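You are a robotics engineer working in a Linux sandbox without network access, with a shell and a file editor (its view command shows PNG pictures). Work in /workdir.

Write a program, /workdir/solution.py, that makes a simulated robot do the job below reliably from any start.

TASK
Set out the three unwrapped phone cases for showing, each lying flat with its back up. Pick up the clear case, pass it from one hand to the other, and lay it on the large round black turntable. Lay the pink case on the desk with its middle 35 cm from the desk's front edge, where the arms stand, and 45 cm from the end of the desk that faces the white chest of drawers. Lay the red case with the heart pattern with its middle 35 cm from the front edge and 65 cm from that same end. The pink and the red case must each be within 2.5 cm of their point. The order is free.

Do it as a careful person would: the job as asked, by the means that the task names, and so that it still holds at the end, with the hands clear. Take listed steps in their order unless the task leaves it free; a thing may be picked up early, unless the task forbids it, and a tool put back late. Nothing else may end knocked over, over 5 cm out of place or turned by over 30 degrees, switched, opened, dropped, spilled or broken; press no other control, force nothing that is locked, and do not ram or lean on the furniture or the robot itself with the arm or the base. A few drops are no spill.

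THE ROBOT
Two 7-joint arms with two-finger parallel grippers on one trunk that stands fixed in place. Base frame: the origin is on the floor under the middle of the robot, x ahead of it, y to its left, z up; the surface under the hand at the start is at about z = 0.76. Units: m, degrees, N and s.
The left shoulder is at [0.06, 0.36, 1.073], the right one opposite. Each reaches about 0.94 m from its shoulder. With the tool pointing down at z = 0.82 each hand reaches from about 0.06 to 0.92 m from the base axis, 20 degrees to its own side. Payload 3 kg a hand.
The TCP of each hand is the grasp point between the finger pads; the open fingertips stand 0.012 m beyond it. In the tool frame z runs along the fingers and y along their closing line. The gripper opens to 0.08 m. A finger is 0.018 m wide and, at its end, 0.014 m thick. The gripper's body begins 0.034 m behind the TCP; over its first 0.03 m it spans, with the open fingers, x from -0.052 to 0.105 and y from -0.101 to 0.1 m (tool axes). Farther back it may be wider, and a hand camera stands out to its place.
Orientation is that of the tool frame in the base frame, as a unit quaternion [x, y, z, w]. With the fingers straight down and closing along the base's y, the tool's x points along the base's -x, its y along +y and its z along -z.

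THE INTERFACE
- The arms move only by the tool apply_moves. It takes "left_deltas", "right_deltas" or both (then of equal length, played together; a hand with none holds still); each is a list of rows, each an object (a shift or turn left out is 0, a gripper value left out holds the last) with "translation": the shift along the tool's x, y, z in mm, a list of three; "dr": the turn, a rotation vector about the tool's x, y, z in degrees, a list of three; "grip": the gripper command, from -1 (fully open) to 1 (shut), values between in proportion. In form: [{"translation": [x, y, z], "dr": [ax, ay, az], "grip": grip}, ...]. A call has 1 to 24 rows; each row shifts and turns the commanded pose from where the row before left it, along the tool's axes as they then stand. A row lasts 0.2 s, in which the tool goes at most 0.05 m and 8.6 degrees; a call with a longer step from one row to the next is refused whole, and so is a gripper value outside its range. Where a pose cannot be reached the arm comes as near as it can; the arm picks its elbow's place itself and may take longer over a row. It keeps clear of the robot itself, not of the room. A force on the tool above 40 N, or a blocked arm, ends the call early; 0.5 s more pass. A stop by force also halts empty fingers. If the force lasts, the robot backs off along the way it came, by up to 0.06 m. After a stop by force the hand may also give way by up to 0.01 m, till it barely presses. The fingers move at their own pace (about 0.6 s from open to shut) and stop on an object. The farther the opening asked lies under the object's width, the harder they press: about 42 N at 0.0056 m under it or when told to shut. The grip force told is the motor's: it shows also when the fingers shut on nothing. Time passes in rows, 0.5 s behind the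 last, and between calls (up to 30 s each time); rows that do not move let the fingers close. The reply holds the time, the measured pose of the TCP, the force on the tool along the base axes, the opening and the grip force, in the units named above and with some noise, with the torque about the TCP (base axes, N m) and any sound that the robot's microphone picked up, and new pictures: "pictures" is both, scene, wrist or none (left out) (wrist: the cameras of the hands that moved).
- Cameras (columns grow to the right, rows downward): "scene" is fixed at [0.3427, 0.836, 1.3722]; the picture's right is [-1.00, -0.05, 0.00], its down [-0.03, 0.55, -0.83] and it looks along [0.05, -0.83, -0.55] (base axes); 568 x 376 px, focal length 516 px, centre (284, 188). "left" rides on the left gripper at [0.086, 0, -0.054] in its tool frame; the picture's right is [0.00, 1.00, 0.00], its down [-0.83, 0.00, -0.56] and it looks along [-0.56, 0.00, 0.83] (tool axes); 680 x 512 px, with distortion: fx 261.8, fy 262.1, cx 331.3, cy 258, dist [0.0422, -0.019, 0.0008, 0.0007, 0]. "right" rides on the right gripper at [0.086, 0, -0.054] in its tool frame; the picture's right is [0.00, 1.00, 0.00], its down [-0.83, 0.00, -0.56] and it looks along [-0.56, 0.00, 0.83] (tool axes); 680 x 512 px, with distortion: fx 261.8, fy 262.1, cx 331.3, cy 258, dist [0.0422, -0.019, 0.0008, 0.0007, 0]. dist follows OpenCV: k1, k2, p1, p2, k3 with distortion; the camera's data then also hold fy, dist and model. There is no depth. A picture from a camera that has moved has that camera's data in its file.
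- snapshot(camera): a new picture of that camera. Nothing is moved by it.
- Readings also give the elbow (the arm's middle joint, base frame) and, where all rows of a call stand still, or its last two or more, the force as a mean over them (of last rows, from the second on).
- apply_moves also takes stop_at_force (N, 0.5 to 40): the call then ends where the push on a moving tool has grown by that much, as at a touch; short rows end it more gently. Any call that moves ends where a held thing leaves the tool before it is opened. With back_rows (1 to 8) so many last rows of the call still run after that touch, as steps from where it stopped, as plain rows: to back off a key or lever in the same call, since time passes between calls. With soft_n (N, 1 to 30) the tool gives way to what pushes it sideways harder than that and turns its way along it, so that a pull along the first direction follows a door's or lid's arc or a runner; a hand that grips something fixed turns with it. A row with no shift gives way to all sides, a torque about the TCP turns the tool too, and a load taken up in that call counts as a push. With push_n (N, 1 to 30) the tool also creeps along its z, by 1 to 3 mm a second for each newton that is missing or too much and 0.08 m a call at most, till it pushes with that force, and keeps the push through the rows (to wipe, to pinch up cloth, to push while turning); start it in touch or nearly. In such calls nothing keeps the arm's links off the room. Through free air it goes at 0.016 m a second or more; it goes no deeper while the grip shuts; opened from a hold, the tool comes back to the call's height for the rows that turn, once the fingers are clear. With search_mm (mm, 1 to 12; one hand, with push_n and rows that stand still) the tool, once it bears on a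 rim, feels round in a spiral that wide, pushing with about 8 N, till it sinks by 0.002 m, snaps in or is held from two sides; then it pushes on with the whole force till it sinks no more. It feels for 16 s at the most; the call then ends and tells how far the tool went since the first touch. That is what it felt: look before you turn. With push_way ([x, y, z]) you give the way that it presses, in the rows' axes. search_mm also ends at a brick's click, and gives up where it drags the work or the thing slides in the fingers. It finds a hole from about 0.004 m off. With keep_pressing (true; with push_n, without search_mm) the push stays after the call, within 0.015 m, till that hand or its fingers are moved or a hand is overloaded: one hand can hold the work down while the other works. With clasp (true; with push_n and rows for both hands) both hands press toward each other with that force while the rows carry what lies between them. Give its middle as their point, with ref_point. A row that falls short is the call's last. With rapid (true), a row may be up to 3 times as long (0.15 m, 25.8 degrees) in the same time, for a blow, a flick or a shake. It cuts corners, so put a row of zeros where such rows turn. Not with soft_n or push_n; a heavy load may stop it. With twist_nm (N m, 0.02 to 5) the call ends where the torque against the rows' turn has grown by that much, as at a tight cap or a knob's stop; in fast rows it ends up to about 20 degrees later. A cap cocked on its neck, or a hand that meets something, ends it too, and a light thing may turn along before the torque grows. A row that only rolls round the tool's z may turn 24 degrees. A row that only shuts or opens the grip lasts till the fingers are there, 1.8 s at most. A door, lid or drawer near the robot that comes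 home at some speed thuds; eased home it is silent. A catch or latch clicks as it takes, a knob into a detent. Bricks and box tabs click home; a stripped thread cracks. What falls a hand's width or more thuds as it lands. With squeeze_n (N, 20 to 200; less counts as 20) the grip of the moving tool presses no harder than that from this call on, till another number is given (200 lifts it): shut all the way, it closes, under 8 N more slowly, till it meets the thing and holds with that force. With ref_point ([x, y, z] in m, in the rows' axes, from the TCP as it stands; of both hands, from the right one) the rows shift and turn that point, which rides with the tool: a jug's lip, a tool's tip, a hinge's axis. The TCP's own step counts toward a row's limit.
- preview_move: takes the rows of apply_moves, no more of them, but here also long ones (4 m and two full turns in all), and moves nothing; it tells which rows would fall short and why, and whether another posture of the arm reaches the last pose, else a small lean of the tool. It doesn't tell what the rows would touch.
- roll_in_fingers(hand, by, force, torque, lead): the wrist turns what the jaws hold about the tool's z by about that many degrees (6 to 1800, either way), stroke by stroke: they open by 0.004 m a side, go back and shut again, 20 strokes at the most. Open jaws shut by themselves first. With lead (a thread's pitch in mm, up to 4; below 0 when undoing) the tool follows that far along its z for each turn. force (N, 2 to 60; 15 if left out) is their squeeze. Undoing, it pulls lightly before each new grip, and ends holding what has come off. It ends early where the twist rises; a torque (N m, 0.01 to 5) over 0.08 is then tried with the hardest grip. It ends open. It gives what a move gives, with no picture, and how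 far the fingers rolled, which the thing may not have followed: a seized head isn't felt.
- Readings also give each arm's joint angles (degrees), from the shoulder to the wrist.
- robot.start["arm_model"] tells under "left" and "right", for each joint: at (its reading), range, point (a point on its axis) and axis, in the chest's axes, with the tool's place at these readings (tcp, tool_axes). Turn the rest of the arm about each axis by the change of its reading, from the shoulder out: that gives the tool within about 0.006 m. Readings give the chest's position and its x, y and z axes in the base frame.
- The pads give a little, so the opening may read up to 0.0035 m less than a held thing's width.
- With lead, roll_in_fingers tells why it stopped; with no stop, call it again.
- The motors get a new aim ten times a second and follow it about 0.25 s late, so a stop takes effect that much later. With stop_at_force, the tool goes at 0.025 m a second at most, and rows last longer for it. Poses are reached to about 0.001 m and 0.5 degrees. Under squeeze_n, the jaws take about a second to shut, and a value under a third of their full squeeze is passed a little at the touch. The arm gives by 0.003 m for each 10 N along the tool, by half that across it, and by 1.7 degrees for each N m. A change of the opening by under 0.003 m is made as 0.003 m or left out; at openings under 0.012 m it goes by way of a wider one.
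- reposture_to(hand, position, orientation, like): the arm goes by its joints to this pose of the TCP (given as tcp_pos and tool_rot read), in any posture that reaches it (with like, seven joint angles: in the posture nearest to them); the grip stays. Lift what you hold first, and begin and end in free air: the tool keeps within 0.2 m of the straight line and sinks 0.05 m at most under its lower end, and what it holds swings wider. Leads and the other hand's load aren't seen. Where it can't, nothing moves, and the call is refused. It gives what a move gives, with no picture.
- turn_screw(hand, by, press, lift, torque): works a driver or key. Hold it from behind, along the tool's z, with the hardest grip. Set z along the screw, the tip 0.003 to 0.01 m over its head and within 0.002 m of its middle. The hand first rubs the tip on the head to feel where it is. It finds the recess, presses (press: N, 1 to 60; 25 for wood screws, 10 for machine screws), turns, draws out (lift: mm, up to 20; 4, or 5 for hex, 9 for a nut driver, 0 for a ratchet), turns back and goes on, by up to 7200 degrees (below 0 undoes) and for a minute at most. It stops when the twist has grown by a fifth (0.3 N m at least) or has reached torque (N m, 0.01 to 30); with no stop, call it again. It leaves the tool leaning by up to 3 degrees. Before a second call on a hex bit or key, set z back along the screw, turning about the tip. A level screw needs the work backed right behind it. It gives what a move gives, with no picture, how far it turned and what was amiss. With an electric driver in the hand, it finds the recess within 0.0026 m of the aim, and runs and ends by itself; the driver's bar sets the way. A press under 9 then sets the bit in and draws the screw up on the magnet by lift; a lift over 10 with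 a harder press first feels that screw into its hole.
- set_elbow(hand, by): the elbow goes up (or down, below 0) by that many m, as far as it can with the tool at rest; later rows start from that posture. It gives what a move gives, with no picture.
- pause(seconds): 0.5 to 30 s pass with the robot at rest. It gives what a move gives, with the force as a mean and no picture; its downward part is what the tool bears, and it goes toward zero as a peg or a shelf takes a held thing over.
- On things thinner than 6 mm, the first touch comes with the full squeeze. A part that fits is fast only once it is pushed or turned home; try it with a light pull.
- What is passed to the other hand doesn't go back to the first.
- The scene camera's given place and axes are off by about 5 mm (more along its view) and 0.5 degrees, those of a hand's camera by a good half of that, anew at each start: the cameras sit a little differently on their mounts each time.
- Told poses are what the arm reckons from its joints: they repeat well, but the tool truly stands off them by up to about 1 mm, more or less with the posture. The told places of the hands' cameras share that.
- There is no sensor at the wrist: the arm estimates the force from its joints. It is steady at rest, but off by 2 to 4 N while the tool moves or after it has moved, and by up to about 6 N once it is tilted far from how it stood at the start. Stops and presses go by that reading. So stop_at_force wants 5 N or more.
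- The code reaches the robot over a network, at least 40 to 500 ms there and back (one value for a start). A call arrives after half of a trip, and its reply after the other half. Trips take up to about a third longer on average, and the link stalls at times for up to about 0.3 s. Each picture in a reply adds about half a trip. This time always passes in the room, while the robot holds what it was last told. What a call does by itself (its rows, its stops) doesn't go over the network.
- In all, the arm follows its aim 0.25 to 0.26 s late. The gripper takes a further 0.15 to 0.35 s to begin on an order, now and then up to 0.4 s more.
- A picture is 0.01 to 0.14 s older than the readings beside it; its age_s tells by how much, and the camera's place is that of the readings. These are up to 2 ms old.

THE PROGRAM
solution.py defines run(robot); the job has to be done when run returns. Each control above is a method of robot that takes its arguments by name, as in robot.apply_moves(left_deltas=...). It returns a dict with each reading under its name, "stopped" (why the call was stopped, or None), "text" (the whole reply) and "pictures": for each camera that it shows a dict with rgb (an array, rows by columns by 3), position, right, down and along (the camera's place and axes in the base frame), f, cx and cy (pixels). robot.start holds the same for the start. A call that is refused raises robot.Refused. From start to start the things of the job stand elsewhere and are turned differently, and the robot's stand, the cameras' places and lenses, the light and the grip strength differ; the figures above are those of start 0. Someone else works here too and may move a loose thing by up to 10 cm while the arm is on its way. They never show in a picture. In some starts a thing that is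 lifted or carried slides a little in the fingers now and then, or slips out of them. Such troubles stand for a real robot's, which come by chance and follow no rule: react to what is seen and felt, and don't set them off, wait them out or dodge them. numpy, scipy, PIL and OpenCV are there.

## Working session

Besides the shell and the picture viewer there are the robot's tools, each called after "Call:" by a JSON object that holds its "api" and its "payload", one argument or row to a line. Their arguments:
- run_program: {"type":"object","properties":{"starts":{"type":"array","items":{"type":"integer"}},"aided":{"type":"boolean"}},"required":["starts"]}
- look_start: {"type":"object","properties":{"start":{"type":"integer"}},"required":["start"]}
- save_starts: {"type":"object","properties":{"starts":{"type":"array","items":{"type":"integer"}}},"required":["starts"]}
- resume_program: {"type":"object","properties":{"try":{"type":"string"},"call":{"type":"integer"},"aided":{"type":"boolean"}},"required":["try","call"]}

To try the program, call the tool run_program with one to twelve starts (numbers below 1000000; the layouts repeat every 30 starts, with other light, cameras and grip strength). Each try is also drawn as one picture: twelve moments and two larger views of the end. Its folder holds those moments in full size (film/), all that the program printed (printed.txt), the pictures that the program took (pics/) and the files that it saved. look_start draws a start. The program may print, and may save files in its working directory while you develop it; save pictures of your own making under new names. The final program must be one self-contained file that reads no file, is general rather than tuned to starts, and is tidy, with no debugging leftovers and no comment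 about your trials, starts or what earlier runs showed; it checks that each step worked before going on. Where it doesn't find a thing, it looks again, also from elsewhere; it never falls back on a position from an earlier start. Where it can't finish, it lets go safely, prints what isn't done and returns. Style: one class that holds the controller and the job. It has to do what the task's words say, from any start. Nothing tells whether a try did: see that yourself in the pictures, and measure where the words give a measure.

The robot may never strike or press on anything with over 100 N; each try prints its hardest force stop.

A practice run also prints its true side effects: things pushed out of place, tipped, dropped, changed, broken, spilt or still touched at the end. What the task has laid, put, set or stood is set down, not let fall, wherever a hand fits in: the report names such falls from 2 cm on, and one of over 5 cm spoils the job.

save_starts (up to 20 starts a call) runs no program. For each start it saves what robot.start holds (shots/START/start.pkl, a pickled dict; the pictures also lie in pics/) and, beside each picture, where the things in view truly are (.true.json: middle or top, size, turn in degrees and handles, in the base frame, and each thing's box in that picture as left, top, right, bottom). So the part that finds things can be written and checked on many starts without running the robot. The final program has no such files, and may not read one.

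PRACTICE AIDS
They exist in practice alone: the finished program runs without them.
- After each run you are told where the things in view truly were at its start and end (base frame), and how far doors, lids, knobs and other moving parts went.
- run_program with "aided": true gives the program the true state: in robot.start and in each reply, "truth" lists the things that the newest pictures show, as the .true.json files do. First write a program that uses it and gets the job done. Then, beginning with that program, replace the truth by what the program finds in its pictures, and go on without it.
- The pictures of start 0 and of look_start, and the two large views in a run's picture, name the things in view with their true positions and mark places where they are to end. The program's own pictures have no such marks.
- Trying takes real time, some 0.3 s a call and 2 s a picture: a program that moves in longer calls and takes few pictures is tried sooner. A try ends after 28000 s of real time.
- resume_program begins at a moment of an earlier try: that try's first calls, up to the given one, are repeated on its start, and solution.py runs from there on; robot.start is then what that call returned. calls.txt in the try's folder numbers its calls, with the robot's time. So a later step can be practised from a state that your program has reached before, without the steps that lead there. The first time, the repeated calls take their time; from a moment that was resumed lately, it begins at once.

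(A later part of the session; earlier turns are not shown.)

View /workdir/runs/032_start1024/film.png

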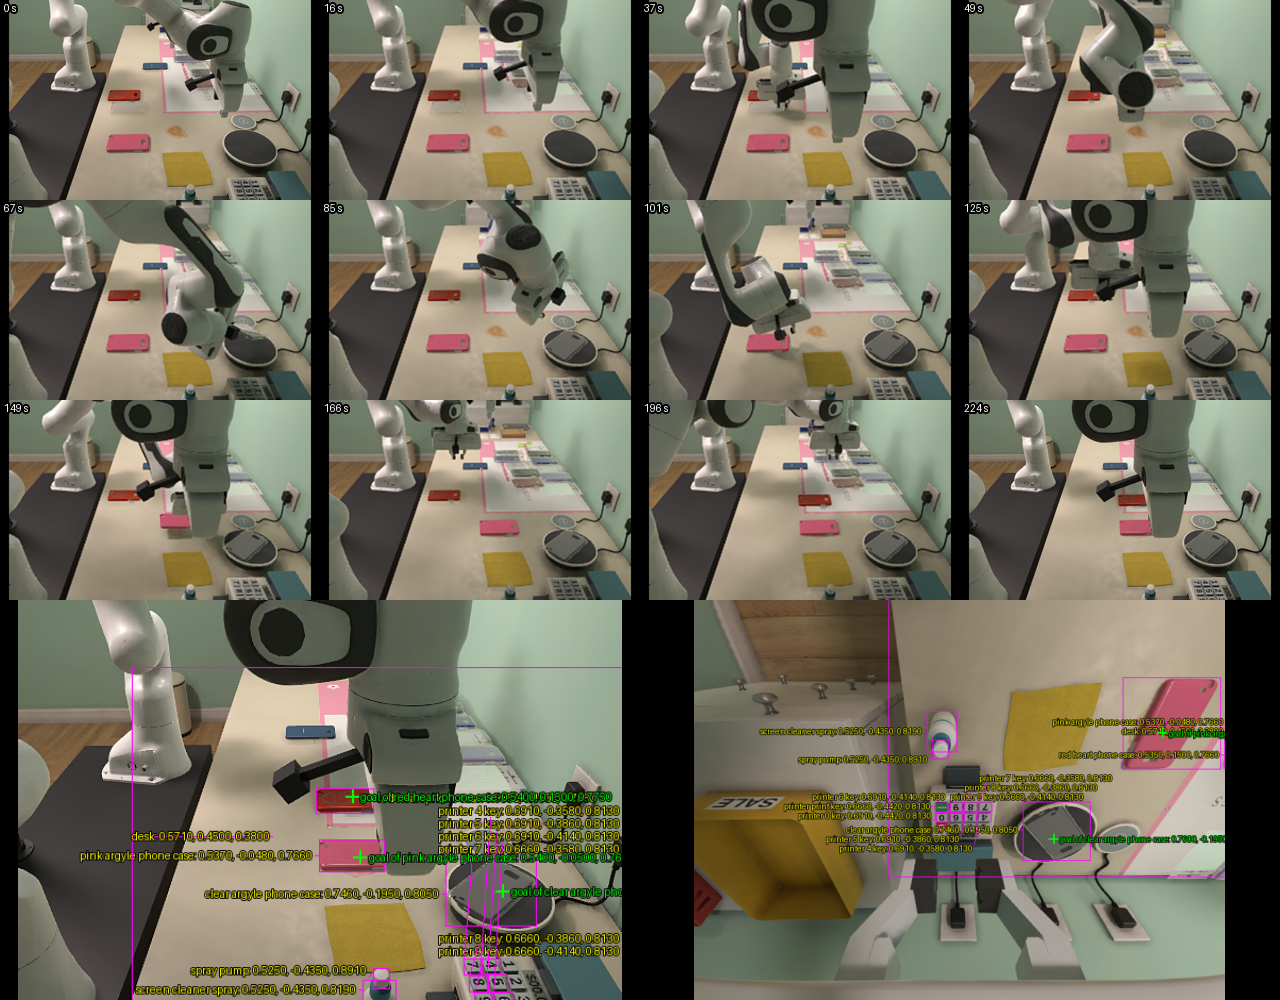

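Call:
{"api": "run_program", "payload": {
  "starts": [1034,1035,1036,1037,1038,1039,1040,1041]
}}

```text
start 1034: the program ran to its end; ended at 229 s after 113 calls; force stops 0; side effects: none; picture: runs/034_start1034/film.png
truly, at the start (base frame, m): clear argyle phone case middle [0.38, 0.144, 0.766], turned -90.0 degrees; turntable top [0.81, -0.195, 0.799], turned -90.0 degrees; pink argyle phone case middle [0.441, -0.083, 0.766], turned -90.0 degrees; right side of the desk top [0.64, -0.05, 0.76], turned -90.0 degrees; red heart phone case middle [0.45, 0.283, 0.766], turned -90.0 degrees; desk middle [0.621, 0.45, 0.38], turned -90.0 degrees; spray pump middle [0.575, -0.435, 0.891], slid to -0.0 (shut 0.0, open 0.006); microfibre cloth middle [0.594, -0.252, 0.761], its own corners [[0.518, -0.186, 0.761], [0.529, -0.324, 0.761], [0.666, -0.317, 0.761], [0.655, -0.18, 0.761]], 100% lying open; screen cleaner spray middle [0.575, -0.435, 0.819], turned -90.0 degrees; turntable power key middle [0.732, -0.195, 0.776], slid to -0.0 (shut 0.0, open 0.002); printer 7 key middle [0.716, -0.358, 0.813], slid to -0.0 (shut 0.0, open 0.002); printer 8 key middle [0.716, -0.386, 0.813], slid to -0.0 (shut 0.0, open 0.002); printer 4 key middle [0.741, -0.358, 0.813], slid to -0.0 (shut 0.0, open 0.002); volume down key middle [0.531, 0.533, 0.764], slid to -0.0 (shut 0.0, open 0.001); volume up key middle [0.543, 0.533, 0.764], slid to -0.0 (shut 0.0, open 0.001); printer 5 key middle [0.741, -0.386, 0.813], slid to -0.0 (shut 0.0, open 0.002)
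truly, at the end (base frame, m): clear argyle phone case middle [0.801, -0.197, 0.805], turned -50.0 degrees; turntable top [0.81, -0.195, 0.799], turned -90.0 degrees; pink argyle phone case middle [0.589, -0.046, 0.766], turned -90.0 degrees; right side of the desk top [0.64, -0.05, 0.76], turned -90.0 degrees; red heart phone case middle [0.588, 0.152, 0.766], turned -90.0 degrees; desk middle [0.621, 0.45, 0.38], turned -90.0 degrees; spray pump middle [0.575, -0.435, 0.891], slid to -0.0 (shut 0.0, open 0.006); screen cleaner spray middle [0.575, -0.435, 0.819], turned -90.0 degrees; printer 9 key middle [0.716, -0.414, 0.813], slid to -0.0 (shut 0.0, open 0.002); printer print key middle [0.716, -0.442, 0.813], slid to -0.0 (shut 0.0, open 0.002); printer 8 key middle [0.716, -0.386, 0.813], slid to -0.0 (shut 0.0, open 0.002); printer 7 key middle [0.716, -0.358, 0.813], slid to -0.0 (shut 0.0, open 0.002); printer 6 key middle [0.741, -0.414, 0.813], slid to -0.0 (shut 0.0, open 0.002); printer 0 key middle [0.741, -0.442, 0.813], slid to -0.0 (shut 0.0, open 0.002); printer 5 key middle [0.741, -0.386, 0.813], slid to -0.0 (shut 0.0, open 0.002); printer 4 key middle [0.741, -0.358, 0.813], slid to -0.0 (shut 0.0, open 0.002)
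truly, parts that move: spray pump slides from 0 (shut) to 6 (open) mm: -0 at the start, -0 to -0 on the way, -0 at the end; turntable power key slides from 0 (shut) to 2 (open) mm: -0 at the start, -0 to -0 on the way, -0 at the end; printer 7 key slides from 0 (shut) to 2 (open) mm: -0 at the start, -0 to -0 on the way, -0 at the end; printer 8 key slides from 0 (shut) to 2 (open) mm: -0 at the start, -0 to -0 on the way, -0 at the end; printer 4 key slides from 0 (shut) to 2 (open) mm: -0 at the start, -0 to -0 on the way, -0 at the end; volume down key slides from 0 (shut) to 1 (open) mm: -0 at the start, -0 to -0 on the way, -0 at the end; volume up key slides from 0 (shut) to 1 (open) mm: -0 at the start, -0 to -0 on the way, -0 at the end; printer 5 key slides from 0 (shut) to 2 (open) mm: -0 at the start, -0 to -0 on the way, -0 at the end
The red case: it is no longer under the finger.
All three cases are set out.

start 1035: the program ran to its end; ended at 204 s after 100 calls; force stops 0; side effects: none; picture: runs/034_start1035/film.png
truly, at the start (base frame, m): clear argyle phone case middle [0.339, 0.059, 0.766], turned -117.0 degrees; turntable top [0.81, -0.145, 0.799], turned -90.0 degrees; pink argyle phone case middle [0.339, -0.07, 0.766], turned -90.0 degrees; right side of the desk top [0.64, 0.0, 0.76], turned -90.0 degrees; red heart phone case middle [0.401, 0.196, 0.766], turned -90.0 degrees; desk middle [0.62, 0.5, 0.38], turned -90.0 degrees; spray pump middle [0.575, -0.385, 0.891], slid to -0.0 (shut 0.0, open 0.006); printer 7 key middle [0.716, -0.308, 0.813], slid to -0.0 (shut 0.0, open 0.002); turntable power key middle [0.732, -0.145, 0.776], slid to -0.0 (shut 0.0, open 0.002); printer 4 key middle [0.741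, -0.308, 0.813], slid to -0.0 (shut 0.0, open 0.002); microfibre cloth middle [0.594, -0.202, 0.761], its own corners [[0.518, -0.136, 0.761], [0.529, -0.273, 0.761], [0.666, -0.267, 0.761], [0.655, -0.13, 0.761]], 100% lying open; printer 8 key middle [0.716, -0.336, 0.813], slid to -0.0 (shut 0.0, open 0.002); turntable platter middle [0.81, -0.145, 0.796], turned to -0.0 degrees (shut 0.0, open 360.0); printer 1 key middle [0.766, -0.308, 0.813], slid to -0.0 (shut 0.0, open 0.002); printer 5 key middle [0.741, -0.336, 0.813], slid to -0.0 (shut 0.0, open 0.002); printer 2 key middle [0.766, -0.336, 0.813], slid to -0.0 (shut 0.0, open 0.002)
truly, at the end (base frame, m): clear argyle phone case middle [0.799, -0.148, 0.805], turned -51.0 degrees; turntable top [0.81, -0.145, 0.799], turned -90.0 degrees; pink argyle phone case middle [0.587, 0.005, 0.766], turned -90.0 degrees; right side of the desk top [0.64, 0.0, 0.76], turned -90.0 degrees; red heart phone case middle [0.587, 0.205, 0.766], turned -90.0 degrees; desk middle [0.62, 0.5, 0.38], turned -90.0 degrees; spray pump middle [0.575, -0.385, 0.891], slid to -0.0 (shut 0.0, open 0.006); screen cleaner spray middle [0.575, -0.385, 0.819], turned -90.0 degrees; printer print key middle [0.716, -0.392, 0.813], slid to -0.0 (shut 0.0, open 0.002); printer 9 key middle [0.716, -0.364, 0.813], slid to -0.0 (shut 0.0, open 0.002); printer 8 key middle [0.716, -0.336, 0.813], slid to -0.0 (shut 0.0, open 0.002); printer 0 key middle [0.741, -0.392, 0.813], slid to -0.0 (shut 0.0, open 0.002); printer 7 key middle [0.716, -0.308, 0.813], slid to -0.0 (shut 0.0, open 0.002); printer 6 key middle [0.741, -0.364, 0.813], slid to -0.0 (shut 0.0, open 0.002); printer 5 key middle [0.741, -0.336, 0.813], slid to -0.0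 (shut 0.0, open 0.002); phone middle [0.5, 0.6, 0.765], turned -90.0 degrees
truly, parts that move: spray pump slides from 0 (shut) to 6 (open) mm: -0 at the start, -0 to -0 on the way, -0 at the end; printer 7 key slides from 0 (shut) to 2 (open) mm: -0 at the start, -0 to -0 on the way, -0 at the end; turntable power key slides from 0 (shut) to 2 (open) mm: -0 at the start, -0 to -0 on the way, -0 at the end; printer 4 key slides from 0 (shut) to 2 (open) mm: -0 at the start, -0 to -0 on the way, -0 at the end; printer 8 key slides from 0 (shut) to 2 (open) mm: -0 at the start, -0 to -0 on the way, -0 at the end; turntable platter turns from 0 (shut) to 360 (open) degrees: -0 at the start, -0 to -0 on the way, 0 at the end; printer 1 key slides from 0 (shut) to 2 (open) mm: -0 at the start, -0 to -0 on the way, -0 at the end; printer 5 key slides from 0 (shut) to 2 (open) mm: -0 at the start, -0 to -0 on the way, -0 at the end
All three cases are set out.

start 1036: the program ran to its end; ended at 171 s after 103 calls; force stops 0; side effects: none; picture: runs/034_start1036/film.png
truly, at the start (base frame, m): clear argyle phone case middle [0.277, 0.066, 0.766], turned -91.0 degrees; turntable top [0.76, -0.295, 0.799], turned -90.0 degrees; pink argyle phone case middle [0.3, -0.131, 0.766], turned -90.0 degrees; right side of the desk top [0.59, -0.15, 0.76], turned -90.0 degrees; red heart phone case middle [0.259, 0.186, 0.766], turned -90.0 degrees; desk middle [0.571, 0.35, 0.38], turned -90.0 degrees; spray pump middle [0.525, -0.535, 0.891], slid to -0.0 (shut 0.0, open 0.006); printer 7 key middle [0.666, -0.458, 0.813], slid to -0.0 (shut 0.0, open 0.002); microfibre cloth middle [0.544, -0.352, 0.761], its own corners [[0.468, -0.286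, 0.761], [0.479, -0.424, 0.761], [0.616, -0.417, 0.761], [0.605, -0.28, 0.761]], 100% lying open; printer 4 key middle [0.691, -0.458, 0.813], slid to -0.0 (shut 0.0, open 0.002); printer 8 key middle [0.666, -0.486, 0.813], slid to -0.0 (shut 0.0, open 0.002); red flower phone case middle [0.716, 0.208, 0.767], turned -84.0 degrees; red flower case bag middle [0.713, 0.207, 0.767]; turntable power key middle [0.682, -0.295, 0.776], slid to -0.0 (shut 0.0, open 0.002); printer 5 key middle [0.691, -0.486, 0.813], slid to -0.0 (shut 0.0, open 0.002); black dragon phone case middle [0.726, 0.323, 0.767], turned -87.0 degrees
truly, at the end (base frame, m): clear argyle phone case middle [0.75, -0.297, 0.805], turned -50.0 degrees; turntable top [0.76, -0.295, 0.799], turned -89.0 degrees; pink argyle phone case middle [0.541, -0.148, 0.766], turned -90.0 degrees; right side of the desk top [0.59, -0.15, 0.76], turned -90.0 degrees; red heart phone case middle [0.542, 0.052, 0.766], turned -90.0 degrees; desk middle [0.571, 0.35, 0.38], turned -90.0 degrees; spray pump middle [0.525, -0.535, 0.891], slid to -0.0 (shut 0.0, open 0.006); screen cleaner spray middle [0.525, -0.535, 0.819], turned -90.0 degrees; printer 7 key middle [0.666, -0.458, 0.813], slid to -0.0 (shut 0.0, open 0.002); printer 8 key middle [0.666, -0.486, 0.813], slid to -0.0 (shut 0.0, open 0.002); printer 9 key middle [0.666, -0.514, 0.813], slid to -0.0 (shut 0.0, open 0.002); printer 4 key middle [0.691, -0.458, 0.813], slid to -0.0 (shut 0.0, open 0.002); phone middle [0.45, 0.439, 0.765], turned -90.0 degrees; printer 5 key middle [0.691, -0.486, 0.813], slid to -0.0 (shut 0.0, open 0.002); microfibre cloth middle [0.544, -0.352, 0.761], its own corners [[0.468, -0.286, 0.761], [0.479, -0.424,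 0.761], [0.616, -0.417, 0.761], [0.605, -0.28, 0.761]], 100% lying open; printer print key middle [0.666, -0.542, 0.813], slid to -0.0 (shut 0.0, open 0.002)
truly, parts that move: spray pump slides from 0 (shut) to 6 (open) mm: -0 at the start, -0 to -0 on the way, -0 at the end; printer 7 key slides from 0 (shut) to 2 (open) mm: -0 at the start, -0 to -0 on the way, -0 at the end; printer 4 key slides from 0 (shut) to 2 (open) mm: -0 at the start, -0 to -0 on the way, -0 at the end; printer 8 key slides from 0 (shut) to 2 (open) mm: -0 at the start, -0 to -0 on the way, -0 at the end; turntable power key slides from 0 (shut) to 2 (open) mm: -0 at the start, -0 to -0 on the way, -0 at the end; printer 5 key slides from 0 (shut) to 2 (open) mm: -0 at the start, -0 to -0 on the way, -0 at the end; printer 1 key slides from 0 (shut) to 2 (open) mm: -0 at the start, -0 to -0 on the way, -0 at the end; printer 9 key slides from 0 (shut) to 2 (open) mm: -0 at the start, -0 to -0 on the way, -0 at the end
All three cases are set out.

start 1037: the program ran to its end; ended at 190 s after 116 calls; force stops 0; side effects: none; picture: runs/034_start1037/film.png
truly, at the start (base frame, m): clear argyle phone case middle [0.332, 0.073, 0.766], turned -98.0 degrees; turntable top [0.76, -0.145, 0.799], turned -90.0 degrees; pink argyle phone case middle [0.34, -0.089, 0.766], turned -90.0 degrees; right side of the desk top [0.59, 0.0, 0.76], turned -90.0 degrees; red heart phone case middle [0.345, 0.248, 0.766], turned -90.0 degrees; desk middle [0.57, 0.5, 0.38], turned -90.0 degrees; turntable power key middle [0.682, -0.145, 0.776], slid to -0.0 (shut 0.0, open 0.002); turntable platter middle [0.76, -0.145, 0.796], turned to -0.0 degrees (shut 0.0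, open 360.0); red flower phone case middle [0.715, 0.358, 0.767], turned -84.0 degrees; red flower case bag middle [0.713, 0.358, 0.767]; microfibre cloth middle [0.544, -0.202, 0.761], its own corners [[0.468, -0.136, 0.761], [0.479, -0.273, 0.761], [0.616, -0.267, 0.761], [0.605, -0.13, 0.761]], 100% lying open; display turntable middle [0.76, -0.145, 0.775], turned -90.0 degrees; printer 7 key middle [0.666, -0.308, 0.813], slid to -0.0 (shut 0.0, open 0.002); printer 4 key middle [0.691, -0.308, 0.813], slid to -0.0 (shut 0.0, open 0.002); printer 1 key middle [0.716, -0.308, 0.813], slid to -0.0 (shut 0.0, open 0.002); printer 8 key middle [0.666, -0.336, 0.813], slid to -0.0 (shut 0.0, open 0.002)
truly, at the end (base frame, m): clear argyle phone case middle [0.749, -0.149, 0.805], turned -50.0 degrees; turntable top [0.76, -0.145, 0.799], turned -90.0 degrees; pink argyle phone case middle [0.539, -0.001, 0.766], turned -90.0 degrees; right side of the desk top [0.59, 0.0, 0.76], turned -90.0 degrees; red heart phone case middle [0.539, 0.2, 0.766], turned -90.0 degrees; desk middle [0.57, 0.5, 0.38], turned -90.0 degrees; spray pump middle [0.525, -0.385, 0.891], slid to -0.0 (shut 0.0, open 0.006); screen cleaner spray middle [0.525, -0.385, 0.819], turned -90.0 degrees; printer print key middle [0.666, -0.392, 0.813], slid to -0.0 (shut 0.0, open 0.002); printer 9 key middle [0.666, -0.364, 0.813], slid to -0.0 (shut 0.0, open 0.002); printer 8 key middle [0.666, -0.336, 0.813], slid to -0.0 (shut 0.0, open 0.002); printer 0 key middle [0.691, -0.392, 0.813], slid to -0.0 (shut 0.0, open 0.002); printer 6 key middle [0.691, -0.364, 0.813], slid to -0.0 (shut 0.0, open 0.002); printer 7 key middle [0.666, -0.308, 0.813], slid to -0.0 (shut 0.0, open 0.002);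 printer 5 key middle [0.691, -0.336, 0.813], slid to -0.0 (shut 0.0, open 0.002); printer clear key middle [0.716, -0.392, 0.813], slid to -0.0 (shut 0.0, open 0.002)
truly, parts that move: turntable power key slides from 0 (shut) to 2 (open) mm: -0 at the start, -0 to -0 on the way, -0 at the end; turntable platter turns from 0 (shut) to 360 (open) degrees: -0 at the start, -0 to 0.4 on the way, 0.4 at the end; printer 7 key slides from 0 (shut) to 2 (open) mm: -0 at the start, -0 to -0 on the way, -0 at the end; printer 4 key slides from 0 (shut) to 2 (open) mm: -0 at the start, -0 to -0 on the way, -0 at the end; printer 1 key slides from 0 (shut) to 2 (open) mm: -0 at the start, -0 to -0 on the way, -0 at the end; printer 8 key slides from 0 (shut) to 2 (open) mm: -0 at the start, -0 to -0 on the way, -0 at the end; printer 5 key slides from 0 (shut) to 2 (open) mm: -0 at the start, -0 to -0 on the way, -0 at the end; printer 2 key slides from 0 (shut) to 2 (open) mm: -0 at the start, -0 to -0 on the way, -0 at the end
The pink case: the finger did not go into its hole.
All three cases are set out.

start 1038: the program ran to its end; ended at 180 s after 102 calls; force stops 0; side effects: none; picture: runs/034_start1038/film.png
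truly, at the start (base frame, m): clear argyle phone case middle [0.431, 0.09, 0.766], turned -126.0 degrees; turntable top [0.81, -0.195, 0.799], turned -90.0 degrees; pink argyle phone case middle [0.431, -0.099, 0.766], turned -90.0 degrees; right side of the desk top [0.64, -0.05, 0.76], turned -90.0 degrees; red heart phone case middle [0.451, 0.267, 0.766], turned -90.0 degrees; desk middle [0.621, 0.45, 0.38], turned -90.0 degrees; spray pump middle [0.575, -0.435, 0.891], slid to -0.0 (shut 0.0, open 0.006); printer 7 key middle [0.716, -0.358, 0.813], slid to -0.0 (shut 0.0, open 0.002); printer 8 key middle [0.716, -0.386, 0.813], slid to -0.0 (shut 0.0, open 0.002); printer 4 key middle [0.741, -0.358, 0.813], slid to -0.0 (shut 0.0, open 0.002); microfibre cloth middle [0.594, -0.252, 0.761], its own corners [[0.518, -0.186, 0.761], [0.529, -0.324, 0.761], [0.666, -0.317, 0.761], [0.655, -0.18, 0.761]], 100% lying open; printer 5 key middle [0.741, -0.386, 0.813], slid to -0.0 (shut 0.0, open 0.002); printer 9 key middle [0.716, -0.414, 0.813], slid to -0.0 (shut 0.0, open 0.002); screen cleaner spray middle [0.575, -0.435, 0.819], turned -90.0 degrees; printer 1 key middle [0.766, -0.358, 0.813], slid to -0.0 (shut 0.0, open 0.002); printer 6 key middle [0.741, -0.414, 0.813], slid to -0.0 (shut 0.0, open 0.002)
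truly, at the end (base frame, m): clear argyle phone case middle [0.796, -0.196, 0.805], turned -50.0 degrees; turntable top [0.81, -0.195, 0.799], turned -90.0 degrees; pink argyle phone case middle [0.586, -0.05, 0.766], turned -90.0 degrees; right side of the desk top [0.64, -0.05, 0.76], turned -90.0 degrees; red heart phone case middle [0.587, 0.15, 0.766], turned -90.0 degrees; desk middle [0.621, 0.45, 0.38], turned -90.0 degrees; spray pump middle [0.575, -0.435, 0.891], slid to -0.0 (shut 0.0, open 0.006); screen cleaner spray middle [0.575, -0.435, 0.819], turned -90.0 degrees; printer 9 key middle [0.716, -0.414, 0.813], slid to -0.0 (shut 0.0, open 0.002); printer print key middle [0.716, -0.442, 0.813], slid to -0.0 (shut 0.0, open 0.002); printer 8 key middle [0.716, -0.386, 0.813], slid to -0.0 (shut 0.0, open 0.002); phone middle [0.5, 0.524, 0.765], turned -90.0 degrees; printer 7 key middle [0.716, -0.358, 0.813], slid to -0.0 (shut 0.0, open 0.002); printer 6 key middle [0.741, -0.414, 0.813], slid to -0.0 (shut 0.0, open 0.002); printer 0 key middle [0.741, -0.442, 0.813], slid to -0.0 (shut 0.0, open 0.002); printer 5 key middle [0.741, -0.386, 0.813], slid to -0.0 (shut 0.0, open 0.002)
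truly, parts that move: spray pump slides from 0 (shut) to 6 (open) mm: -0 at the start, -0 to -0 on the way, -0 at the end; printer 7 key slides from 0 (shut) to 2 (open) mm: -0 at the start, -0 to -0 on the way, -0 at the end; printer 8 key slides from 0 (shut) to 2 (open) mm: -0 at the start, -0 to -0 on the way, -0 at the end; printer 4 key slides from 0 (shut) to 2 (open) mm: -0 at the start, -0 to -0 on the way, -0 at the end; printer 5 key slides from 0 (shut) to 2 (open) mm: -0 at the start, -0 to -0 on the way, -0 at the end; printer 9 key slides from 0 (shut) to 2 (open) mm: -0 at the start, -0 to -0 on the way, -0 at the end; printer 1 key slides from 0 (shut) to 2 (open) mm: -0 at the start, -0 to -0 on the way, -0 at the end; printer 6 key slides from 0 (shut) to 2 (open) mm: -0 at the start, -0 to -0 on the way, -0 at the end
All three cases are set out.

start 1039: the program ran to its end; ended at 184 s after 100 calls; force stops 0; side effects: none; picture: runs/034_start1039/film.png
truly, at the start (base frame, m): clear argyle phone case middle [0.378, -0.063, 0.766], turned 65.0 degrees; turntable top [0.81, -0.245, 0.799], turned -90.0 degrees; pink argyle phone case middle [0.41, -0.23, 0.766], turned -90.0 degrees; right side of the desk top [0.64, -0.1, 0.76], turned -90.0 degrees; red heart phone case middle [0.415, 0.085, 0.766], turned -90.0 degrees; desk middle [0.621, 0.4, 0.38], turned -90.0 degrees; volume down key middle [0.531, 0.366, 0.764], slid to -0.0 (shut 0.0, open 0.001); volume up key middle [0.543, 0.366, 0.764], slid to -0.0 (shut 0.0, open 0.001); spray pump middle [0.575, -0.485, 0.891], slid to -0.0 (shut 0.0, open 0.006); microfibre cloth middle [0.594, -0.302, 0.761], its own corners [[0.518, -0.236, 0.761], [0.529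, -0.374, 0.761], [0.666, -0.367, 0.761], [0.655, -0.23, 0.761]], 100% lying open; phone middle [0.5, 0.407, 0.765], turned -90.0 degrees; red flower phone case middle [0.766, 0.258, 0.767], turned -84.0 degrees; red flower case bag middle [0.763, 0.257, 0.767]; screen cleaner spray middle [0.575, -0.485, 0.819], turned -90.0 degrees; turntable power key middle [0.732, -0.245, 0.776], slid to -0.0 (shut 0.0, open 0.002); printer 7 key middle [0.716, -0.408, 0.813], slid to -0.0 (shut 0.0, open 0.002)
truly, at the end (base frame, m): clear argyle phone case middle [0.797, -0.245, 0.805], turned -49.0 degrees; turntable top [0.81, -0.245, 0.799], turned -89.0 degrees; pink argyle phone case middle [0.587, -0.101, 0.766], turned -90.0 degrees; right side of the desk top [0.64, -0.1, 0.76], turned -90.0 degrees; red heart phone case middle [0.586, 0.098, 0.766], turned -90.0 degrees; desk middle [0.621, 0.4, 0.38], turned -90.0 degrees; spray pump middle [0.575, -0.485, 0.891], slid to -0.0 (shut 0.0, open 0.006); screen cleaner spray middle [0.575, -0.485, 0.819], turned -90.0 degrees; phone middle [0.5, 0.407, 0.765], turned -90.0 degrees; printer 7 key middle [0.716, -0.408, 0.813], slid to -0.0 (shut 0.0, open 0.002); printer 8 key middle [0.716, -0.436, 0.813], slid to -0.0 (shut 0.0, open 0.002); printer 9 key middle [0.716, -0.464, 0.813], slid to -0.0 (shut 0.0, open 0.002); printer print key middle [0.716, -0.492, 0.813], slid to -0.0 (shut 0.0, open 0.002); printer 4 key middle [0.741, -0.408, 0.813], slid to -0.0 (shut 0.0, open 0.002); printer 5 key middle [0.741, -0.436, 0.813], slid to -0.0 (shut 0.0, open 0.002); microfibre cloth middle [0.594, -0.302, 0.761], its own corners [[0.518, -0.236, 0.761], [0.529, -0.374, 0.761], [0.666, -0.367, 0.761], [0.655, -0.23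, 0.761]], 100% lying open
truly, parts that move: volume down key slides from 0 (shut) to 1 (open) mm: -0 at the start, -0 to -0 on the way, -0 at the end; volume up key slides from 0 (shut) to 1 (open) mm: -0 at the start, -0 to -0 on the way, -0 at the end; spray pump slides from 0 (shut) to 6 (open) mm: -0 at the start, -0 to -0 on the way, -0 at the end; turntable power key slides from 0 (shut) to 2 (open) mm: -0 at the start, -0 to -0 on the way, -0 at the end; printer 7 key slides from 0 (shut) to 2 (open) mm: -0 at the start, -0 to -0 on the way, -0 at the end; printer 8 key slides from 0 (shut) to 2 (open) mm: -0 at the start, -0 to -0 on the way, -0 at the end; printer 4 key slides from 0 (shut) to 2 (open) mm: -0 at the start, -0 to -0 on the way, -0 at the end; printer 9 key slides from 0 (shut) to 2 (open) mm: -0 at the start, -0 to -0 on the way, -0 at the end
All three cases are set out.

start 1040: the program ran to its end; ended at 189 s after 115 calls; force stops 0; side effects: none; picture: runs/034_start1040/film.png
truly, at the start (base frame, m): clear argyle phone case middle [0.321, -0.086, 0.766], turned -113.0 degrees; turntable top [0.81, -0.245, 0.799], turned -90.0 degrees; pink argyle phone case middle [0.374, -0.24, 0.766], turned -90.0 degrees; right side of the desk top [0.64, -0.1, 0.76], turned -90.0 degrees; red heart phone case middle [0.342, 0.1, 0.766], turned -90.0 degrees; desk middle [0.621, 0.4, 0.38], turned -90.0 degrees; spray pump middle [0.575, -0.485, 0.891], slid to -0.0 (shut 0.0, open 0.006); screen cleaner spray middle [0.575, -0.485, 0.819], turned -90.0 degrees; printer 7 key middle [0.716, -0.408, 0.813], slid to -0.0 (shut 0.0, open 0.002); printer 8 key middle [0.716, -0.436, 0.813], slid to -0.0 (shut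 0.0, open 0.002); printer 9 key middle [0.716, -0.464, 0.813], slid to -0.0 (shut 0.0, open 0.002); printer print key middle [0.716, -0.492, 0.813], slid to -0.0 (shut 0.0, open 0.002); printer 4 key middle [0.741, -0.408, 0.813], slid to -0.0 (shut 0.0, open 0.002); printer 5 key middle [0.741, -0.436, 0.813], slid to -0.0 (shut 0.0, open 0.002); printer 6 key middle [0.741, -0.464, 0.813], slid to -0.0 (shut 0.0, open 0.002); microfibre cloth middle [0.594, -0.302, 0.761], its own corners [[0.518, -0.236, 0.761], [0.529, -0.374, 0.761], [0.666, -0.367, 0.761], [0.655, -0.23, 0.761]], 100% lying open
truly, at the end (base frame, m): clear argyle phone case middle [0.799, -0.248, 0.805], turned -49.0 degrees; turntable top [0.81, -0.245, 0.799], turned -90.0 degrees; pink argyle phone case middle [0.59, -0.096, 0.766], turned -91.0 degrees; right side of the desk top [0.64, -0.1, 0.76], turned -90.0 degrees; red heart phone case middle [0.589, 0.103, 0.766], turned -90.0 degrees; desk middle [0.621, 0.4, 0.38], turned -90.0 degrees; spray pump middle [0.575, -0.485, 0.891], slid to -0.0 (shut 0.0, open 0.006); screen cleaner spray middle [0.575, -0.485, 0.819], turned -90.0 degrees; phone middle [0.47, 0.35, 0.765], turned -90.0 degrees; printer 7 key middle [0.716, -0.408, 0.813], slid to -0.0 (shut 0.0, open 0.002); printer 8 key middle [0.716, -0.436, 0.813], slid to -0.0 (shut 0.0, open 0.002); printer 9 key middle [0.716, -0.464, 0.813], slid to -0.0 (shut 0.0, open 0.002); printer print key middle [0.716, -0.492, 0.813], slid to -0.0 (shut 0.0, open 0.002); printer 4 key middle [0.741, -0.408, 0.813], slid to -0.0 (shut 0.0, open 0.002); printer 5 key middle [0.741, -0.436, 0.813], slid to -0.0 (shut 0.0, open 0.002); microfibre cloth middle [0.594, -0.302, 0.761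], its own corners [[0.518, -0.236, 0.761], [0.529, -0.374, 0.761], [0.666, -0.367, 0.761], [0.655, -0.23, 0.761]], 100% lying open
truly, parts that move: spray pump slides from 0 (shut) to 6 (open) mm: -0 at the start, -0 to -0 on the way, -0 at the end; printer 7 key slides from 0 (shut) to 2 (open) mm: -0 at the start, -0 to -0 on the way, -0 at the end; printer 8 key slides from 0 (shut) to 2 (open) mm: -0 at the start, -0 to -0 on the way, -0 at the end; printer 9 key slides from 0 (shut) to 2 (open) mm: -0 at the start, -0 to -0 on the way, -0 at the end; printer print key slides from 0 (shut) to 2 (open) mm: -0 at the start, -0 to -0 on the way, -0 at the end; printer 4 key slides from 0 (shut) to 2 (open) mm: -0 at the start, -0 to -0 on the way, -0 at the end; printer 5 key slides from 0 (shut) to 2 (open) mm: -0 at the start, -0 to -0 on the way, -0 at the end; printer 6 key slides from 0 (shut) to 2 (open) mm: -0 at the start, -0 to -0 on the way, -0 at the end
The clear case: it is no longer under the finger.
All three cases are set out.

start 1041: the program ran to its end; ended at 169 s after 102 calls; force stops 0; side effects: none; picture: runs/034_start1041/film.png
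truly, at the start (base frame, m): clear argyle phone case middle [0.409, -0.009, 0.766], turned -95.0 degrees; turntable top [0.81, -0.195, 0.799], turned -90.0 degrees; pink argyle phone case middle [0.35, -0.147, 0.766], turned -90.0 degrees; right side of the desk top [0.64, -0.05, 0.76], turned -90.0 degrees; red heart phone case middle [0.413, 0.103, 0.766], turned -90.0 degrees; desk middle [0.621, 0.45, 0.38], turned -90.0 degrees; spray pump middle [0.575, -0.435, 0.891], slid to -0.0 (shut 0.0, open 0.006); screen cleaner spray middle [0.575, -0.435, 0.819], turned -90.0 degrees; printer 7 key middle [0.716, -0.358, 0.813], slid to -0.0 (shut 0.0, open 0.002); microfibre cloth middle [0.594, -0.252, 0.761], its own corners [[0.518, -0.186, 0.761], [0.529, -0.323, 0.761], [0.666, -0.317, 0.761], [0.655, -0.18, 0.761]], 100% lying open; printer 8 key middle [0.716, -0.386, 0.813], slid to -0.0 (shut 0.0, open 0.002); printer 4 key middle [0.741, -0.358, 0.813], slid to -0.0 (shut 0.0, open 0.002); printer 9 key middle [0.716, -0.414, 0.813], slid to -0.0 (shut 0.0, open 0.002); printer 5 key middle [0.741, -0.386, 0.813], slid to -0.0 (shut 0.0, open 0.002); printer print key middle [0.716, -0.442, 0.813], slid to -0.0 (shut 0.0, open 0.002); printer 1 key middle [0.766, -0.358, 0.813], slid to -0.0 (shut 0.0, open 0.002)
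truly, at the end (base frame, m): clear argyle phone case middle [0.798, -0.195, 0.805], turned -51.0 degrees; turntable top [0.81, -0.195, 0.799], turned -89.0 degrees; pink argyle phone case middle [0.585, -0.051, 0.766], turned -90.0 degrees; right side of the desk top [0.64, -0.05, 0.76], turned -90.0 degrees; red heart phone case middle [0.584, 0.149, 0.766], turned -90.0 degrees; desk middle [0.621, 0.45, 0.38], turned -90.0 degrees; spray pump middle [0.575, -0.435, 0.891], slid to -0.0 (shut 0.0, open 0.006); screen cleaner spray middle [0.575, -0.435, 0.819], turned -90.0 degrees; phone middle [0.5, 0.437, 0.765], turned -90.0 degrees; printer 9 key middle [0.716, -0.414, 0.813], slid to -0.0 (shut 0.0, open 0.002); printer print key middle [0.716, -0.442, 0.813], slid to -0.0 (shut 0.0, open 0.002); printer 8 key middle [0.716, -0.386, 0.813], slid to -0.0 (shut 0.0, open 0.002); printer 7 key middle [0.716, -0.358, 0.813], slid to -0.0 (shut 0.0, open 0.002); printer 6 key middle [0.741, -0.414, 0.813], slid to -0.0 (shut 0.0, open 0.002); printer 0 key middle [0.741, -0.442, 0.813], slid to -0.0 (shut 0.0, open 0.002); printer 5 key middle [0.741, -0.386, 0.813], slid to -0.0 (shut 0.0, open 0.002)
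truly, parts that move: spray pump slides from 0 (shut) to 6 (open) mm: -0 at the start, -0 to -0 on the way, -0 at the end; printer 7 key slides from 0 (shut) to 2 (open) mm: -0 at the start, -0 to -0 on the way, -0 at the end; printer 8 key slides from 0 (shut) to 2 (open) mm: -0 at the start, -0 to -0 on the way, -0 at the end; printer 4 key slides from 0 (shut) to 2 (open) mm: -0 at the start, -0 to -0 on the way, -0 at the end; printer 9 key slides from 0 (shut) to 2 (open) mm: -0 at the start, -0 to -0 on the way, -0 at the end; printer 5 key slides from 0 (shut) to 2 (open) mm: -0 at the start, -0 to -0 on the way, -0 at the end; printer print key slides from 0 (shut) to 2 (open) mm: -0 at the start, -0 to -0 on the way, -0 at the end; printer 1 key slides from 0 (shut) to 2 (open) mm: -0 at the start, -0 to -0 on the way, -0 at the end
All three cases are set out.
```

```bash
cd /workdir/runs/033_start1030 && ls && cut -c1-200 calls.txt | sed -n 50,165p
```

```text
calls.txt
film
film.png
pics
printed.txt
solution.py
50 92.5 s reposture_to
51 92.6 s preview_move
52 94.0 s apply_moves
53 95.0 s apply_moves
54 95.9 s apply_moves
55 98.7 s apply_moves
56 99.5 s apply_moves
57 100.9 s apply_moves
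58 103.3 s apply_moves
59 106.0 s apply_moves
60 107.7 s apply_moves
61 109.2 s apply_moves
62 110.5 s apply_moves
63 112.1 s apply_moves
64 113.6 s apply_moves
65 116.6 s reposture_to
66 118.9 s reposture_to
67 119.7 s apply_moves
68 121.7 s reposture_to
69 124.8 s reposture_to
70 125.0 s preview_move
71 126.0 s apply_moves
72 127.1 s apply_moves
73 128.0 s apply_moves
74 130.9 s apply_moves
75 131.8 s apply_moves
76 133.1 s apply_moves
77 135.4 s apply_moves
78 138.1 s apply_moves
79 139.8 s apply_moves
80 141.2 s apply_moves
81 142.7 s apply_moves
82 145.8 s apply_moves
83 146.8 s apply_moves
84 148.3 s apply_moves
85 149.6 s apply_moves
86 151.2 s apply_moves
87 152.9 s apply_moves
88 155.1 s reposture_to
89 157.8 s reposture_to
90 158.6 s apply_moves
91 161.7 s reposture_to
92 161.9 s preview_move
93 163.5 s apply_moves
94 164.8 s apply_moves
95 165.6 s apply_moves
96 168.4 s apply_moves
97 169.2 s apply_moves
98 170.6 s apply_moves
99 172.5 s apply_moves
100 175.2 s apply_moves
101 176.9 s apply_moves
102 178.3 s apply_moves
103 179.8 s apply_moves
104 182.2 s apply_moves
105 183.7 s apply_moves
106 186.2 s reposture_to
107 188.6 s reposture_to
108 190.2 s apply_moves
109 192.4 s reposture_to
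110 195.1 s reposture_to
111 195.2 s preview_move
112 196.5 s apply_moves
113 197.6 s apply_moves
114 198.5 s apply_moves
115 201.4 s apply_moves
116 202.3 s apply_moves
117 203.7 s apply_moves
118 205.9 s apply_moves
119 208.6 s apply_moves
120 210.2 s apply_moves
121 211.5 s apply_moves
122 212.9 s apply_moves
123 214.5 s apply_moves
124 216.0 s apply_moves
125 219.2 s reposture_to
126 220.9 s reposture_to
127 221.8 s apply_moves
128 223.9 s reposture_to
129 226.7 s reposture_to
130 226.8 s preview_move
131 228.8 s apply_moves
132 229.9 s apply_moves
133 230.8 s apply_moves
134 233.7 s apply_moves
135 234.6 s apply_moves
136 236.0 s apply_moves
137 238.0 s apply_moves
138 240.8 s apply_moves
139 242.5 s apply_moves
140 243.5 s apply_moves
141 245.0 s apply_moves
142 247.7 s apply_moves
143 248.8 s apply_moves
144 250.5 s apply_moves
145 252.1 s apply_moves
146 253.8 s apply_moves
147 255.4 s apply_moves
148 258.2 s reposture_to
149 260.6 s reposture_to
150 261.5 s apply_moves
151 264.2 s reposture_to
152 266.3 s reposture_to
153 267.1 s apply_moves
154 268.6 s apply_moves
155 270.6 s reposture_to
156 271.4 s apply_moves
157 274.4 s reposture_to
158 276.9 s reposture_to
159 277.8 s apply_moves
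160 280.5 s reposture_to
```

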